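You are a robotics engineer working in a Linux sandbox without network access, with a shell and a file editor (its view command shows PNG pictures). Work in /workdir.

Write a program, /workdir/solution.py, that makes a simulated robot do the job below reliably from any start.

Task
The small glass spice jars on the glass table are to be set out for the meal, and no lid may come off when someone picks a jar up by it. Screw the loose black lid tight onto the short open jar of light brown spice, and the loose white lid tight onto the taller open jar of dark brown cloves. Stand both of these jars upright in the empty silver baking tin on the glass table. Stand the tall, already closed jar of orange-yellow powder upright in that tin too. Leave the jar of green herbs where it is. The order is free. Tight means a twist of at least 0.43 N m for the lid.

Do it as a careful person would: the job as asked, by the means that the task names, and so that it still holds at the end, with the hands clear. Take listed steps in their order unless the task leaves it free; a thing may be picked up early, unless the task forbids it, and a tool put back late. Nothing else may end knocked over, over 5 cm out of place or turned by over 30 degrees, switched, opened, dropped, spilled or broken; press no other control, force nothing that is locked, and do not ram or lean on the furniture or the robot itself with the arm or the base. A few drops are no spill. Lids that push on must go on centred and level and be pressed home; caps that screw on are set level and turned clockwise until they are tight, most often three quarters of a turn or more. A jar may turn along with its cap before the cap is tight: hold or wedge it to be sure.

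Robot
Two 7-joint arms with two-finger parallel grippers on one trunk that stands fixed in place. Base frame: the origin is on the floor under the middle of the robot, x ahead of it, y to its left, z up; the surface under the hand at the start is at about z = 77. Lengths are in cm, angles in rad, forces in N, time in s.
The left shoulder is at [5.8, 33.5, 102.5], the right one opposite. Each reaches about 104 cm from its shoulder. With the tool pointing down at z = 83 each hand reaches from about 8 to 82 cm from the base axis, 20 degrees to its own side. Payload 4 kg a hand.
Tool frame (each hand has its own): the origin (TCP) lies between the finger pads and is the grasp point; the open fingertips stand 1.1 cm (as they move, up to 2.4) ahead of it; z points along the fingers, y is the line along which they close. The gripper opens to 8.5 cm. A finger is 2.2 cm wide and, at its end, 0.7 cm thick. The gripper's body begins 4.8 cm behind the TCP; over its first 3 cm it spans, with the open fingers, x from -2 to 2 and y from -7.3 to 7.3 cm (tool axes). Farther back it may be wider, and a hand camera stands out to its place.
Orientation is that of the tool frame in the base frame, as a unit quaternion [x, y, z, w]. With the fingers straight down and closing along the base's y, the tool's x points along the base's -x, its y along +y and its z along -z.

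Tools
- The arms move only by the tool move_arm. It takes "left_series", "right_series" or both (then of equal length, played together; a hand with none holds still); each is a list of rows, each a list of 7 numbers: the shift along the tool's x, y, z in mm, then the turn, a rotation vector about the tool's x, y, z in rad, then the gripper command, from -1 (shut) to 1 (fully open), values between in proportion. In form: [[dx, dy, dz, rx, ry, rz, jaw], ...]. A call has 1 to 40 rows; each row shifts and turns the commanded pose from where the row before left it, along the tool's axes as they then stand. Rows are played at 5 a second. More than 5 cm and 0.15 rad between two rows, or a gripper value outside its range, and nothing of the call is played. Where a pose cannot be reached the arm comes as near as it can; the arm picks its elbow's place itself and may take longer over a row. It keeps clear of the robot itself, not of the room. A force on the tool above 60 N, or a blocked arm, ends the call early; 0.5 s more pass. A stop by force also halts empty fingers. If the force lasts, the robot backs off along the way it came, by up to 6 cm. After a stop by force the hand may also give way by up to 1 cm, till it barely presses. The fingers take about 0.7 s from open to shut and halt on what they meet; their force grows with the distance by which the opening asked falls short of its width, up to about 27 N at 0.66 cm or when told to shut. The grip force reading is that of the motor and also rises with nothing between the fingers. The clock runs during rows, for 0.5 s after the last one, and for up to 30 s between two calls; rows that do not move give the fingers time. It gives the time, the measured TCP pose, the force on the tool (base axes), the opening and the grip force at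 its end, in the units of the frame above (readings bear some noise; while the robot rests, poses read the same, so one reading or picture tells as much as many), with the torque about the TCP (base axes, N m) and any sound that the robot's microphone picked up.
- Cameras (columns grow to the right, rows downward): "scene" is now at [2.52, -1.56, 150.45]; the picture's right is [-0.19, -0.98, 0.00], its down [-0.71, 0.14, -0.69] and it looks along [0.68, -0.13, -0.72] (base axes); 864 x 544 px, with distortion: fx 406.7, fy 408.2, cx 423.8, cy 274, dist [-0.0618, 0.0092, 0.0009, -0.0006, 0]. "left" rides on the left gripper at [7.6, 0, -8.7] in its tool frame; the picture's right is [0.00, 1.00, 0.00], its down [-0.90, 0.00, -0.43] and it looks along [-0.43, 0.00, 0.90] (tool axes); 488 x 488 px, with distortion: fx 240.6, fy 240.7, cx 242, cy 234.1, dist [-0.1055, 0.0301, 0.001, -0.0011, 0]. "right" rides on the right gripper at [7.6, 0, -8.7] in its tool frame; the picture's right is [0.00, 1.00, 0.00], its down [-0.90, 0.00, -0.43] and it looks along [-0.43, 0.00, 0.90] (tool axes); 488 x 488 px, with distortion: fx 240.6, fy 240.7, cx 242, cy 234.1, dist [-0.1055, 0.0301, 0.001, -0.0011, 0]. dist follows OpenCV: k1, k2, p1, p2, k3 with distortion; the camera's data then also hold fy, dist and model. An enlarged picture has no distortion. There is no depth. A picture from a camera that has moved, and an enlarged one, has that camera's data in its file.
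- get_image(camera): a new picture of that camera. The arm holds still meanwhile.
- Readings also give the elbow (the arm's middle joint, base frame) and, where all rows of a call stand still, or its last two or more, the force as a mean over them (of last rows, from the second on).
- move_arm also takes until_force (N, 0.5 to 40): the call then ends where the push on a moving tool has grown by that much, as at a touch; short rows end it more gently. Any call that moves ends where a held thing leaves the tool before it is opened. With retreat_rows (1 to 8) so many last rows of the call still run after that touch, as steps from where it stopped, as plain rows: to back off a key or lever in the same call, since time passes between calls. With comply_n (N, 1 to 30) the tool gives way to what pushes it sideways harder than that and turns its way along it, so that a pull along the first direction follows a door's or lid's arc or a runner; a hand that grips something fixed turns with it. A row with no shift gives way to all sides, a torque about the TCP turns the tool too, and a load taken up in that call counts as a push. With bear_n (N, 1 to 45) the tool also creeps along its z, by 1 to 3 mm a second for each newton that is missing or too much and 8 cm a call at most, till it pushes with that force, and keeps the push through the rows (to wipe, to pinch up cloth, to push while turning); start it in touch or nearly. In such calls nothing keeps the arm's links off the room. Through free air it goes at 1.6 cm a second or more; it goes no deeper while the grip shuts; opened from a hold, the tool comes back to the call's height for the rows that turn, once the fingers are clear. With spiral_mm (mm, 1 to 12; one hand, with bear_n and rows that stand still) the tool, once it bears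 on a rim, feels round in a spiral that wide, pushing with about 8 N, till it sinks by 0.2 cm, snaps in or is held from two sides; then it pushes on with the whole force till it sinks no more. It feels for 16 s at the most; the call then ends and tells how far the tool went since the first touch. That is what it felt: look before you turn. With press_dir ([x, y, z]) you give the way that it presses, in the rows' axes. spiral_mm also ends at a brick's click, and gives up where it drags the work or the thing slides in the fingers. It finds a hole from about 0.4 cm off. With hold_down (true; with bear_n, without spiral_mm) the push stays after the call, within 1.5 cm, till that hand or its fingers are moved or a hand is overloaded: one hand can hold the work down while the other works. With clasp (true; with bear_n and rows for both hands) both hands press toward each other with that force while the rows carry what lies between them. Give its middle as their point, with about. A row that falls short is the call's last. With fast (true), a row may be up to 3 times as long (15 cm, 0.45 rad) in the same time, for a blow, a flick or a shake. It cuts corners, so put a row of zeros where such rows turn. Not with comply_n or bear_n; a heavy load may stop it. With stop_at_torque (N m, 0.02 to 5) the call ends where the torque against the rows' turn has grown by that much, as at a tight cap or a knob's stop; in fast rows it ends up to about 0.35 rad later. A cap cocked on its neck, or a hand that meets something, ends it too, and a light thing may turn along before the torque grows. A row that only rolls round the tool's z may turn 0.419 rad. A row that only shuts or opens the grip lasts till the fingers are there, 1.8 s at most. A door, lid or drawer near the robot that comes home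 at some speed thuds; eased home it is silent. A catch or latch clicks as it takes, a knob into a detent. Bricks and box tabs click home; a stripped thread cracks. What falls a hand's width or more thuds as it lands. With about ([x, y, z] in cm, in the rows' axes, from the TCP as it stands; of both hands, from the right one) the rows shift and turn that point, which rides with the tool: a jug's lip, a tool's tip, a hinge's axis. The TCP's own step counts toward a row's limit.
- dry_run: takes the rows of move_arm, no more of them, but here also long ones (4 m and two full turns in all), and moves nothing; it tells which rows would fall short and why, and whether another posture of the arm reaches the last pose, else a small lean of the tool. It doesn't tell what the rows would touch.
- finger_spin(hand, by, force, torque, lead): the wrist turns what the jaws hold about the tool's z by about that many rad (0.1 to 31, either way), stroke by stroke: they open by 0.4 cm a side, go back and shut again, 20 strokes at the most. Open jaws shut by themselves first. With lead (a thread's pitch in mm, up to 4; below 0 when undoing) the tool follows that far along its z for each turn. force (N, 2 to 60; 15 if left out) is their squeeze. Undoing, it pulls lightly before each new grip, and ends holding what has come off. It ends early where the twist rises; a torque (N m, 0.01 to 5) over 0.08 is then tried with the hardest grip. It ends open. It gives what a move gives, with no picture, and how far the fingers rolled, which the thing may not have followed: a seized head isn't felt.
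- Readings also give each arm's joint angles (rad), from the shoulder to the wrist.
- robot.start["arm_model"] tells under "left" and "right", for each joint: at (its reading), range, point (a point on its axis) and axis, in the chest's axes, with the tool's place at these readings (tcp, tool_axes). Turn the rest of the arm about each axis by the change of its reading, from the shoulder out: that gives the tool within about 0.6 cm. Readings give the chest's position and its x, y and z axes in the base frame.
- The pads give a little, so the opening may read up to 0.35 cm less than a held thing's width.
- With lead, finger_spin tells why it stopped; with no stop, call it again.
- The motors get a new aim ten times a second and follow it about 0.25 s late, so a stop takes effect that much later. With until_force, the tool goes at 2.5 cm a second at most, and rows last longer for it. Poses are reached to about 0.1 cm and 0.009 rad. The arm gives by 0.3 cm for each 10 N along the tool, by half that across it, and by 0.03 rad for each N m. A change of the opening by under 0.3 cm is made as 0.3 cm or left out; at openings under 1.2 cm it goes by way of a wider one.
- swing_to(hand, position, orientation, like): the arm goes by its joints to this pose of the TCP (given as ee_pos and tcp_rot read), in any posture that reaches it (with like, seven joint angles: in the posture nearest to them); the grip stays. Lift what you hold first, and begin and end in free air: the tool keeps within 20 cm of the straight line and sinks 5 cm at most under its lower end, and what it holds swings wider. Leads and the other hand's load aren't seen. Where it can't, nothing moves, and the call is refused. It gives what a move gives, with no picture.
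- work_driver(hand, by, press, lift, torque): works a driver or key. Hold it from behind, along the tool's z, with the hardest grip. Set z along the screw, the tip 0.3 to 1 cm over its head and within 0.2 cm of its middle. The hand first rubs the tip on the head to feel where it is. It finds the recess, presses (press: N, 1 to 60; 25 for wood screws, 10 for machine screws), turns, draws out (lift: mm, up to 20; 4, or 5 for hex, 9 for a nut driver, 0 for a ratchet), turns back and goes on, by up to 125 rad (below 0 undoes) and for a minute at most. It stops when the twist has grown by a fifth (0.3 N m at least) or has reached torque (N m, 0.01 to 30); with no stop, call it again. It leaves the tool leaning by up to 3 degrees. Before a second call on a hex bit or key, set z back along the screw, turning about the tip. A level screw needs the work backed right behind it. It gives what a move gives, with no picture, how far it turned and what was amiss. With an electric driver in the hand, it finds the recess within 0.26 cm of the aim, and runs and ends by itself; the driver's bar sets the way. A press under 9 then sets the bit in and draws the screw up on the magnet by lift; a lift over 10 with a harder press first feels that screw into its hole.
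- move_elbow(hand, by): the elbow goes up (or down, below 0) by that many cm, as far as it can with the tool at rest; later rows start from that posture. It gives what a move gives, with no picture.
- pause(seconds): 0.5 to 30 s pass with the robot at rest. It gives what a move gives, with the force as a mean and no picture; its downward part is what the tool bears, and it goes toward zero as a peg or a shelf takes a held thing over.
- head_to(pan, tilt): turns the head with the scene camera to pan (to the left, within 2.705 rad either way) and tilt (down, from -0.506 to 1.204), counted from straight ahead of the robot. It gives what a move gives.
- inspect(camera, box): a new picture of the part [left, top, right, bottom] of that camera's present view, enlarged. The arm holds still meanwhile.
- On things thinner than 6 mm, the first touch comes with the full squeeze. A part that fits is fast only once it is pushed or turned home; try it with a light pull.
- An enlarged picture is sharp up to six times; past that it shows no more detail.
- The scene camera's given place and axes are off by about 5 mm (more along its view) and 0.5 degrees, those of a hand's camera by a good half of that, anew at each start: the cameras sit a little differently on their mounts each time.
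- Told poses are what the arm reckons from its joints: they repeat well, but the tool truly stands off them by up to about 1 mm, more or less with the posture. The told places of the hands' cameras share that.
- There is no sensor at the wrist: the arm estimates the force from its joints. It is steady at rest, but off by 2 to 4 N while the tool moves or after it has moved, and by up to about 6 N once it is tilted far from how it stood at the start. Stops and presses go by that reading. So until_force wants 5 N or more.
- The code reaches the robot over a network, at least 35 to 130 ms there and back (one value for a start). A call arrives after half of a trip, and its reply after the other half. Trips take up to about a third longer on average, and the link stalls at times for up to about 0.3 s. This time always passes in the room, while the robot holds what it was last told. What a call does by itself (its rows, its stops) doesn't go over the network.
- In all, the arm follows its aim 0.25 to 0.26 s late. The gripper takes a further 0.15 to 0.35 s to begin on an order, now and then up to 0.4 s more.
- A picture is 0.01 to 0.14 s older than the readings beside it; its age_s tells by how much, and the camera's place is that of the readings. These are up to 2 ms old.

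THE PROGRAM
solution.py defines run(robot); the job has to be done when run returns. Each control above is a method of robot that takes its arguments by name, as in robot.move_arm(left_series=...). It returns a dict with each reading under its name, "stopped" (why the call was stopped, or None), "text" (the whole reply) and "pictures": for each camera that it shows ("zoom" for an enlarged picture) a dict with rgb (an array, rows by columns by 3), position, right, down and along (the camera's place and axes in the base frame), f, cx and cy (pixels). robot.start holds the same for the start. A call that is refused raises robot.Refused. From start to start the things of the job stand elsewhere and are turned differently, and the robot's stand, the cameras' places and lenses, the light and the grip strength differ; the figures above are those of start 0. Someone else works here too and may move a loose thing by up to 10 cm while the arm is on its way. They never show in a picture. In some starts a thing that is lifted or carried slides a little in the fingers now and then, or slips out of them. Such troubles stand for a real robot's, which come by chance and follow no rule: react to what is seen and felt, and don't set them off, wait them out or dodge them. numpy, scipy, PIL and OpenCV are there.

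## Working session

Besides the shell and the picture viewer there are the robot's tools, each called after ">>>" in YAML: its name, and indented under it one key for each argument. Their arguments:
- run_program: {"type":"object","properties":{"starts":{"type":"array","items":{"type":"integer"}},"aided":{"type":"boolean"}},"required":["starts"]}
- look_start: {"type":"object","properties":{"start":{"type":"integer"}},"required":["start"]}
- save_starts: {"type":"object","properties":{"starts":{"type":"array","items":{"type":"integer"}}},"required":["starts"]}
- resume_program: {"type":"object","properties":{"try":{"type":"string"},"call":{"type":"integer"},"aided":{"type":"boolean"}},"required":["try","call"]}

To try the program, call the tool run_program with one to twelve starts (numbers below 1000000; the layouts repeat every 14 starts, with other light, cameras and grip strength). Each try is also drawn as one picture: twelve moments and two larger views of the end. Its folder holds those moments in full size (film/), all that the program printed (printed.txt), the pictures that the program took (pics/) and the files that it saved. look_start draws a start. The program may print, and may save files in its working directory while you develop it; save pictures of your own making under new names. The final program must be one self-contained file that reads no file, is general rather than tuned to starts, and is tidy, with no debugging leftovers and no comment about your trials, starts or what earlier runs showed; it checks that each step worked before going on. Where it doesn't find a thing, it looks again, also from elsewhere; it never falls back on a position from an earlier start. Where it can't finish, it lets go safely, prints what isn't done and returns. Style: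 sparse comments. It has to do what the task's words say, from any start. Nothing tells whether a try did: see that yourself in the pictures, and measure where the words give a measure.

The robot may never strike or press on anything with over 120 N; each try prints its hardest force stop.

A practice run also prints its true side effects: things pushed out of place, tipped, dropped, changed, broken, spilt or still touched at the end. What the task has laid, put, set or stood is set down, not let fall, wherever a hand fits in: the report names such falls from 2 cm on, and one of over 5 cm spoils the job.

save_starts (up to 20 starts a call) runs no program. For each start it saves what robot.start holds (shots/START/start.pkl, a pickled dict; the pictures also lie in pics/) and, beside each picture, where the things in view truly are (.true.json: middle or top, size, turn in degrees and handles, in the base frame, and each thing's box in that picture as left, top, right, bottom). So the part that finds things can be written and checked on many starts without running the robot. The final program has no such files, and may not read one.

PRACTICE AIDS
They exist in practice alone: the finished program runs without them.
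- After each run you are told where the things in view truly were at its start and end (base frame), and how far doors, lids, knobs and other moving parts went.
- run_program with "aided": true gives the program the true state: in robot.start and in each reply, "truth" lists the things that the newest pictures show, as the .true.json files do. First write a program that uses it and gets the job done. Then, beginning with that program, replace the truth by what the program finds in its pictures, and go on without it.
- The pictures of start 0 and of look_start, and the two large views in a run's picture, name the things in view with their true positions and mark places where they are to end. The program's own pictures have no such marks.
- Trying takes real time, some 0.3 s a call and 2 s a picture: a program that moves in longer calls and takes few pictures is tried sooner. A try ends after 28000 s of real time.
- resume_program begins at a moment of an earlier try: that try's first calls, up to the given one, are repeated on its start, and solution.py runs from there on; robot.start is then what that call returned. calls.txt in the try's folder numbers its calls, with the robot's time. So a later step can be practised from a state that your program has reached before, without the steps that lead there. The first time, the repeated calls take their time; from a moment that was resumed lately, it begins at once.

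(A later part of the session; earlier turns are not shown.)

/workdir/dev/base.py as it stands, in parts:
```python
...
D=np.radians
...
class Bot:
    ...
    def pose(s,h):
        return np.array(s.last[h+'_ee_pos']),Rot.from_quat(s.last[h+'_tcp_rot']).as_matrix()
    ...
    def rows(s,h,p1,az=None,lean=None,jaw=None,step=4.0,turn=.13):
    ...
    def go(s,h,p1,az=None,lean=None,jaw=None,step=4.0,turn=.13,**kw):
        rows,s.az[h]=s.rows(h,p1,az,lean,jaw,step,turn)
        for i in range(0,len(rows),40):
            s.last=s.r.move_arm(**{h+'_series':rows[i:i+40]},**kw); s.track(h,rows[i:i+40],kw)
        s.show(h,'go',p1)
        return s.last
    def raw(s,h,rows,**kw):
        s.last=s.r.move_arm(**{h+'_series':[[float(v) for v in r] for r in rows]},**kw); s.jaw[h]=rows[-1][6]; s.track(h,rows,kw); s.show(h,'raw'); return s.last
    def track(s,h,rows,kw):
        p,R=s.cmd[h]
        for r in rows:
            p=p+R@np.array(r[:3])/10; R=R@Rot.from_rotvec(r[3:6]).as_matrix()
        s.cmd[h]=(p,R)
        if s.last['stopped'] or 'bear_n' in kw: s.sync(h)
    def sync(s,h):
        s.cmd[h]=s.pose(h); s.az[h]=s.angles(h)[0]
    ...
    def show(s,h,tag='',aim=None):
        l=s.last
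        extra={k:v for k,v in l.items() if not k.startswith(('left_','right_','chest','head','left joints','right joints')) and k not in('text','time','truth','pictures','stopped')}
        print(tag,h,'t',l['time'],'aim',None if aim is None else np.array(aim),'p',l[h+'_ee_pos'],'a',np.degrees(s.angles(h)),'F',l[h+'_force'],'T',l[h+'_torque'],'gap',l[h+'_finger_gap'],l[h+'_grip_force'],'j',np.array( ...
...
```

```bash
cd /workdir; R=$(ls -d runs/* | tail -1); grep -E '^(##|spin)' $R/printed.txt | cut -c1-500
```

```text
## az 24.37 Tl 0.12 Tr 0.05 Fl [-1.7, -0.4, -1.0] {'cloves jar': 165.0, 'lid': -80.0} None []
## az 23.54 Tl 0.42 Tr -0.26 Fl [0.1, -1.4, -1.5] {'cloves jar': 164.0, 'lid': -81.0} None []
## az 22.49 Tl 0.66 Tr -0.41 Fl [-0.7, -1.4, -1.2] {'cloves jar': 164.0, 'lid': -82.0} None []
## az 20.98 Tl 0.61 Tr -0.45 Fl [-0.4, -1.2, -1.2] {'cloves jar': 164.0, 'lid': -84.0} None []
## az 19.58 Tl 0.71 Tr -0.49 Fl [-1.0, -0.5, -1.7] {'cloves jar': 164.0, 'lid': -85.0} None []
## az 18.06 Tl 0.65 Tr -0.55 Fl [-1.8, -0.4, -1.5] {'cloves jar': 163.0, 'lid': -87.0} None []
## az 16.68 Tl 0.69 Tr -0.6 Fl [-1.6, -0.6, -1.7] {'cloves jar': 163.0, 'lid': -88.0} None []
## az 15.17 Tl 0.76 Tr -0.62 Fl [-1.2, -1.1, -1.8] {'cloves jar': 163.0, 'lid': -89.0} None []
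## az 13.55 Tl 0.72 Tr -0.61 Fl [-0.7, -1.4, -1.4] {'cloves jar': 163.0, 'lid': -91.0} None []
## az 12.40 Tl 0.75 Tr -0.63 Fl [-0.8, -1.4, -1.9] {'cloves jar': 163.0, 'lid': -92.0} None []
## az 10.78 Tl 0.87 Tr -0.63 Fl [-1.1, -1.5, -1.8] {'cloves jar': 163.0, 'lid': -94.0} None []
## az 9.18 Tl 0.87 Tr -0.67 Fl [-0.9, -2.2, -1.5] {'cloves jar': 163.0, 'lid': -95.0} None []
## az 7.80 Tl 0.88 Tr -0.69 Fl [0.1, -2.2, -1.3] {'cloves jar': 163.0, 'lid': -95.0} None []
## az 6.42 Tl 0.96 Tr -0.82 Fl [0.3, -2.7, -0.8] {'cloves jar': 163.0, 'lid': -95.0} None []
## az 5.27 Tl 1.07 Tr -0.95 Fl [0.2, -2.5, -1.0] {'cloves jar': 163.0, 'lid': -96.0} None []
## az 3.09 Tl -0.02 Tr 0.17 Fl [-1.2, -0.9, -1.4] {'cloves jar': 165.0, 'lid': -93.0} None []
spin left t 98.2 aim None p [49.97, 9.79, 88.02] a [97.38  0.08] F [-1.0, 0.3, -1.1] T [-0.02, -0.01, -0.03] gap 6.47 0.0 j [ 0.65  0.61  0.26  1.58 -0.17  0.97 -2.04] stop the twist at the wrist rose to the torque asked for {'fingers rolled': 0.017, 'strokes': 2}
## az 97.38 Tl -0.03 Tr 0.13 Fl [-1.0, 0.3, -1.1] {'cloves jar': 166.0, 'lid': -92.0} the twist at the wrist rose to the torque asked for []
spin left t 111.4 aim None p [49.96, 9.81, 88.1] a [92.92  0.17] F [-1.1, -1.6, -0.2] T [0.18, -0.03, -0.07] gap 6.44 0.1 j [ 0.63  0.61  0.24  1.58 -0.16  0.98 -1.97] stop the twist at the wrist rose to the torque asked for {'fingers rolled': 0.017, 'strokes': 2}
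## az 92.92 Tl -0.07 Tr -0.1 Fl [-1.1, -1.6, -0.2] {'cloves jar': 167.0, 'lid': -91.0} the twist at the wrist rose to the torque asked for []
spin left t 124.8 aim None p [49.93, 9.75, 88.11] a [81.81  0.3 ] F [-1.3, 0.3, -1.0] T [-0.01, -0.02, 0.04] gap 6.47 0.1 j [ 0.61  0.61  0.19  1.57 -0.13  0.98 -1.8 ] stop the twist at the wrist rose to the torque asked for {'fingers rolled': 0.157, 'strokes': 2}
## az 81.81 Tl 0.04 Tr -0.18 Fl [-1.3, 0.3, -1.0] {'cloves jar': 169.0, 'lid': -89.0} the twist at the wrist rose to the torque asked for []
spin left t 132.3 aim None p [49.97, 9.56, 88.08] a [24.24 -0.02] F [-0.6, 0.6, -0.3] T [-0.1, 0.1, 0.02] gap 6.44 0.1 j [ 0.48  0.61 -0.01  1.56  0.01  0.97 -0.92] stop None {'fingers rolled': 0.995, 'strokes': 1}
## az 24.24 Tl 0.02 Tr -0.18 Fl [-0.6, 0.6, -0.3] {'cloves jar': 135.0, 'lid': -123.0} None []
spin left t 139.4 aim None p [50.43, 9.12, 88.25] a [-32.99  -0.23] F [1.1, 4.7, 2.0] T [-0.17, 0.05, -0.13] gap 6.36 0.2 j [ 0.35  0.64 -0.23  1.53  0.15  0.99 -0.04] stop None {'fingers rolled': 0.995, 'strokes': 1}
## az -32.99 Tl -0.13 Tr 0.04 Fl [1.1, 4.7, 2.0] {'cloves jar': 82.0, 'lid': -176.0} None []
```

```bash
cd /workdir; cat dev/base.py > solution.py; cat >> solution.py <<'E'
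def run(robot):
    b=Bot(robot); b.az={'left':D(113),'right':D(68)}; b.jaw={'left':-1,'right':-1}
    def rep(tag):
        l=b.last; r=robot.inspect(camera='right',box=[200,100,300,200])
        T={t['name']:(t['centre'],t['tilt']) for t in r['truth'] if abs(t['centre'][0]-50)<2}
        print('##',tag,l['left_ee_pos'],l['left_force'],T,str(l['stopped'])[:150])
    def at(p):
        b.sync('left'); b.go('left',p,D(113),0); b.sync('left') if np.linalg.norm(b.pose('left')[0]-p)>.15 else 0; b.go('left',p,D(113),0)
    for mode,kw in [('plain',{}),('comply',dict(comply_n=3)),('spiral',dict(spiral_mm=6))]:
      for off in [(0.15,0),(0,0.25),(-0.35,0),(0,-0.5)]:
        at(np.array([49.9+off[0],9.8+off[1],89.3]))
        try:
            b.raw('left',[[0,0,0,0,0,0,-1]]*12,bear_n=10,**kw)
        except robot.Refused as e: print('##',e); break
        rep(f'{mode} {off}')
        b.go('left',b.pose('left')[0]+[0,0,2.0])
    rep('end')
E
```

```text
(no output)
```

>>> resume_program:
  try: "005_start0"
  call: 15
  aided: true

```text
start 0: the program ran to its end; ended at 119 s after 61 calls; force stops 0; side effects: jar cloves is still touched; jar cloves/cap is still touched; picture: runs/007_start0/film.png
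truly, at the start (base frame, cm): cumin jar middle [67.0, -9.3, 80.4], turned 80.0 degrees; baking tin middle [74.2, 10.6, 78.5], turned 135.0 degrees; cloves jar middle [49.9, 9.8, 81.6], turned 165.0 degrees; turmeric jar middle [55.2, -6.7, 82.6], turned -144.0 degrees; lid middle [43.8, -1.4, 77.6], turned 135.0 degrees; lid middle [63.6, -21.2, 77.6], turned 135.0 degrees
truly, at the end (base frame, cm): cumin jar middle [67.0, -9.3, 80.4], turned 80.0 degrees; baking tin middle [74.2, 10.6, 78.5], turned 135.0 degrees; cloves jar middle [49.7, 9.8, 81.6], turned 167.0 degrees; turmeric jar middle [55.2, -6.7, 82.6], turned -144.0 degrees; lid middle [49.8, 9.8, 88.2], turned -170.0 degrees; lid middle [63.6, -21.2, 77.6], turned 135.0 degrees; oregano jar middle [90.5, -8.5, 81.1], turned 135.0 degrees
, 0.3] T [0.25, 0.01, -0.01] gap 4.37 26.5 j [ 0.65  0.59  0.26  1.58 -0.17  1.   -2.32] stop None 
raw left t 102.5 aim None p [49.66, 9.84, 88.13] a [113.26   0.13] F [-1.8, 0.1, -1.4] T [-0.04, -0.06, 0.05] gap 4.37 25.9 j [ 0.65  0.61  0.26  1.59 -0.18  0.97 -2.31] stop stopped in row 12 (left hand): it sank and bears again, or is held from two sides; the commanded pose is now the measured one {'the left tool went since the first touch': [0.1, 0.05, -0.63], 'stopped in row 12 (left hand)': 'it sank and bears again, or is held from two sides; the commanded pose is now the measured one'}
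## spiral (-0.35, 0) [49.66, 9.84, 88.13] [-1.8, 0.1, -1.4] {'cloves jar': ([49.6, 9.9, 81.6], 0), 'lid': ([49.7, 9.9, 86.2], 0)} stopped in row 12 (left hand): it sank and bears again, or is held from two sides; the commanded pose is now the measured one
go left t 104.1 aim [49.66  9.84 90.13] p [49.61, 9.75, 89.97] a [113.26   0.19] F [-1.0, -0.8, -0.7] T [0.07, -0.04, -0.05] gap 4.37 26.4 j [ 0.66  0.58  0.27  1.56 -0.17  1.02 -2.32] stop None 
go left t 105.6 aim [49.9  9.3 89.3] p [50.01, 9.43, 89.51] a [113.     0.06] F [-1.8, -1.2, -1.7] T [0.19, -0.24, -0.08] gap 4.37 26.6 j [ 0.66  0.59  0.27  1.56 -0.17  1.01 -2.32] stop None 
go left t 106.4 aim [49.9  9.3 89.3] p [49.87, 9.29, 89.23] a [112.84   0.06] F [-1.5, -1.2, -1.4] T [0.2, -0.13, 0.1] gap 4.37 26.4 j [ 0.66  0.6   0.26  1.56 -0.17  1.   -2.32] stop None 
raw left t 117.0 aim None p [49.8, 9.77, 88.14] a [114.08  -0.05] F [-1.0, 0.4, -2.2] T [-0.04, -0.17, -0.06] gap 4.37 26.0 j [ 0.64  0.61  0.27  1.58 -0.2   0.99 -2.31] stop stopped in row 12 (left hand): it sank and bears again, or is held from two sides; the commanded pose is now the measured one {'the left tool went since the first touch': [-0.11, 0.49, -0.62], 'stopped in row 12 (left hand)': 'it sank and bears again, or is held from two sides; the commanded pose is now the measured one'}
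## spiral (0, -0.5) [49.8, 9.77, 88.14] [-1.0, 0.4, -2.2] {'cloves jar': ([49.7, 9.8, 81.6], 1), 'lid': ([49.8, 9.8, 86.2], 1)} stopped in row 12 (left hand): it sank and bears again, or is held from two sides; the commanded pose is now the measured one
go left t 118.6 aim [49.8   9.77 90.14] p [49.79, 9.72, 90.08] a [114.08   0.13] F [-1.0, 0.0, -0.6] T [0.04, -0.05, 0.01] gap 4.37 27.0 j [ 0.66  0.58  0.28  1.56 -0.18  1.03 -2.32] stop None 
## end [49.79, 9.72, 90.08] [-1.0, 0.0, -0.6] {'cloves jar': ([49.7, 9.8, 81.6], 1), 'lid': ([49.8, 9.8, 88.2], 1)} None
```

```bash
cd /workdir; R=$(ls -d runs/* | tail -1); grep -E '^(##|spin)' $R/printed.txt | cut -c1-400; grep -i 'first touch' $R/printed.txt | cut -c150-700 | head -2
```

```text
## plain (0.15, 0) [50.08, 9.74, 88.77] [-3.8, 1.4, 10.1] {'cloves jar': ([49.8, 9.8, 81.6], 0), 'lid': ([50.1, 9.8, 86.8], 0)} None
## plain (0, 0.25) [49.95, 10.01, 88.78] [-3.3, 2.0, 9.6] {'cloves jar': ([49.8, 9.8, 81.6], 0), 'lid': ([50.0, 10.0, 86.8], 0)} None
## plain (-0.35, 0) [49.65, 9.79, 88.76] [-2.1, 1.0, 9.6] {'cloves jar': ([49.9, 9.8, 81.6], 0), 'lid': ([49.7, 9.8, 86.8], 0)} None
## plain (0, -0.5) [50.02, 9.25, 88.71] [-1.5, 0.5, 9.8] {'cloves jar': ([49.8, 9.8, 81.6], 0), 'lid': ([50.0, 9.3, 86.8], 3)} None
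## comply (0.15, 0) [50.17, 9.78, 88.8] [-1.6, -0.2, 9.6] {'cloves jar': ([49.8, 9.8, 81.6], 0), 'lid': ([50.2, 9.8, 86.9], 2)} None
## comply (0, 0.25) [49.93, 10.02, 88.77] [-2.3, 1.5, 10.8] {'cloves jar': ([49.9, 9.8, 81.6], 0), 'lid': ([49.9, 10.1, 86.8], 0)} None
## comply (-0.35, 0) [49.61, 9.78, 88.75] [-2.8, 0.9, 9.6] {'cloves jar': ([49.9, 9.8, 81.6], 0), 'lid': ([49.7, 9.8, 86.8], 0)} None
## comply (0, -0.5) [49.99, 9.19, 88.68] [-2.4, -0.9, 10.4] {'cloves jar': ([49.8, 9.8, 81.6], 0), 'lid': ([50.0, 9.3, 86.8], 3)} None
## spiral (0.15, 0) [49.73, 9.86, 88.13] [-0.7, -0.6, -0.8] {'cloves jar': ([49.7, 9.9, 81.6], 0), 'lid': ([49.7, 9.9, 86.2], 0)} stopped in row 12 (left hand): it sank and bears again, or is held from two sides; the commanded pose is now the measured one
## spiral (0, 0.25) [49.66, 9.87, 88.13] [0.4, -0.4, -0.9] {'cloves jar': ([49.7, 9.9, 81.6], 0), 'lid': ([49.7, 9.9, 86.2], 0)} stopped in row 12 (left hand): it sank and bears again, or is held from two sides; the commanded pose is now the measured one
## spiral (-0.35, 0) [49.66, 9.84, 88.13] [-1.8, 0.1, -1.4] {'cloves jar': ([49.6, 9.9, 81.6], 0), 'lid': ([49.7, 9.9, 86.2], 0)} stopped in row 12 (left hand): it sank and bears again, or is held from two sides; the commanded pose is now the measured one
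## spiral (0, -0.5) [49.8, 9.77, 88.14] [-1.0, 0.4, -2.2] {'cloves jar': ([49.7, 9.8, 81.6], 1), 'lid': ([49.8, 9.8, 86.2], 1)} stopped in row 12 (left hand): it sank and bears again, or is held from two sides; the commanded pose is now the measured one
## end [49.79, 9.72, 90.08] [-1.0, 0.0, -0.6] {'cloves jar': ([49.7, 9.8, 81.6], 1), 'lid': ([49.8, 9.8, 88.2], 1)} None
  -0.17  0.96 -2.3 ] stop stopped in row 12 (left hand): it sank and bears again, or is held from two sides; the commanded pose is now the measured one {'the left tool went since the first touch': [-0.34, 0.07, -0.68], 'stopped in row 12 (left hand)': 'it sank and bears again, or is held from two sides; the commanded pose is now the measured one'}
0.17  0.96 -2.3 ] stop stopped in row 12 (left hand): it sank and bears again, or is held from two sides; the commanded pose is now the measured one {'the left tool went since the first touch': [-0.25, -0.21, -0.63], 'stopped in row 12 (left hand)': 'it sank and bears again, or is held from two sides; the commanded pose is now the measured one'}
```

```bash
cd /workdir; cat dev/base.py > solution.py; cat >> solution.py <<'E'
def run(robot):
    b=Bot(robot); data=[]
    def keep(tag,r,cam):
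        pic=r['pictures'].get(cam) or r['pictures']['zoom']
        data.append(dict(tag=tag,cam=cam,pic=pic,truth=r['truth'],state={k:v for k,v in b.last.items() if k not in('pictures','text','truth','arm_model')}))
        for t in r['truth']: T[t['name'] if t['name']!='lid' else ('white' if t['centre'][0]<57 else 'black')]=t['centre']
    T={}
    for c in ('left','right'): keep('start',robot.start,c)
    def both(l,r):
        L,b.az['left']=b.rows('left',*l); R,b.az['right']=b.rows('right',*r)
        n=max(len(L),len(R)); z=[0,0,0,0,0,0,1.]
        L+=[z]*(n-len(L)); R+=[z]*(n-len(R))
        b.last=robot.move_arm(left_series=L,right_series=R); b.track('left',L,{}); b.track('right',R,{}); b.show('left'); b.show('right')
    both(([58,24,110],D(-90),D(20)),([58,-26,110],D(90),D(20)))
    b.last=robot.head_to(pan=0.0,tilt=0.85)
    for c in ('left','right'): keep('survey',robot.get_image(camera=c),c)
    keep('survey',robot.inspect(camera='scene',box=[244,160,604,386]),'scene')
    both(([45,42,108],D(-60),0),([45,-45,108],D(60),0))
    for n in ['cloves jar','white','turmeric jar']:
        x,y,_=T[n]; x+=np.random.uniform(-.5,.5); y+=np.random.uniform(-.5,.5)
        far=np.hypot(x-5.8,y-33.5)>65
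        b.go('left',[x,y,96],D(-30 if far else 60),D(22 if far else 0)); keep(n,robot.get_image(camera='left'),'left')
        if n!='turmeric jar' and not far:
            b.go('left',[x,y,96],D(-120),0); keep(n,robot.get_image(camera='left'),'left')
    b.go('left',[45,42,108],D(-60),0)
    for n in ['cumin jar','black']:
        x,y,_=T[n]; x+=np.random.uniform(-.5,.5); y+=np.random.uniform(-.5,.5)
        far=np.hypot(x-5.8,y+33.5)>65
        b.go('right',[x,y,96],D(20),D(25 if far else 0)); keep(n,robot.get_image(camera='right'),'right')
    pickle.dump(data,open('data.pkl','wb'))
E
```

```text
(no output)
```

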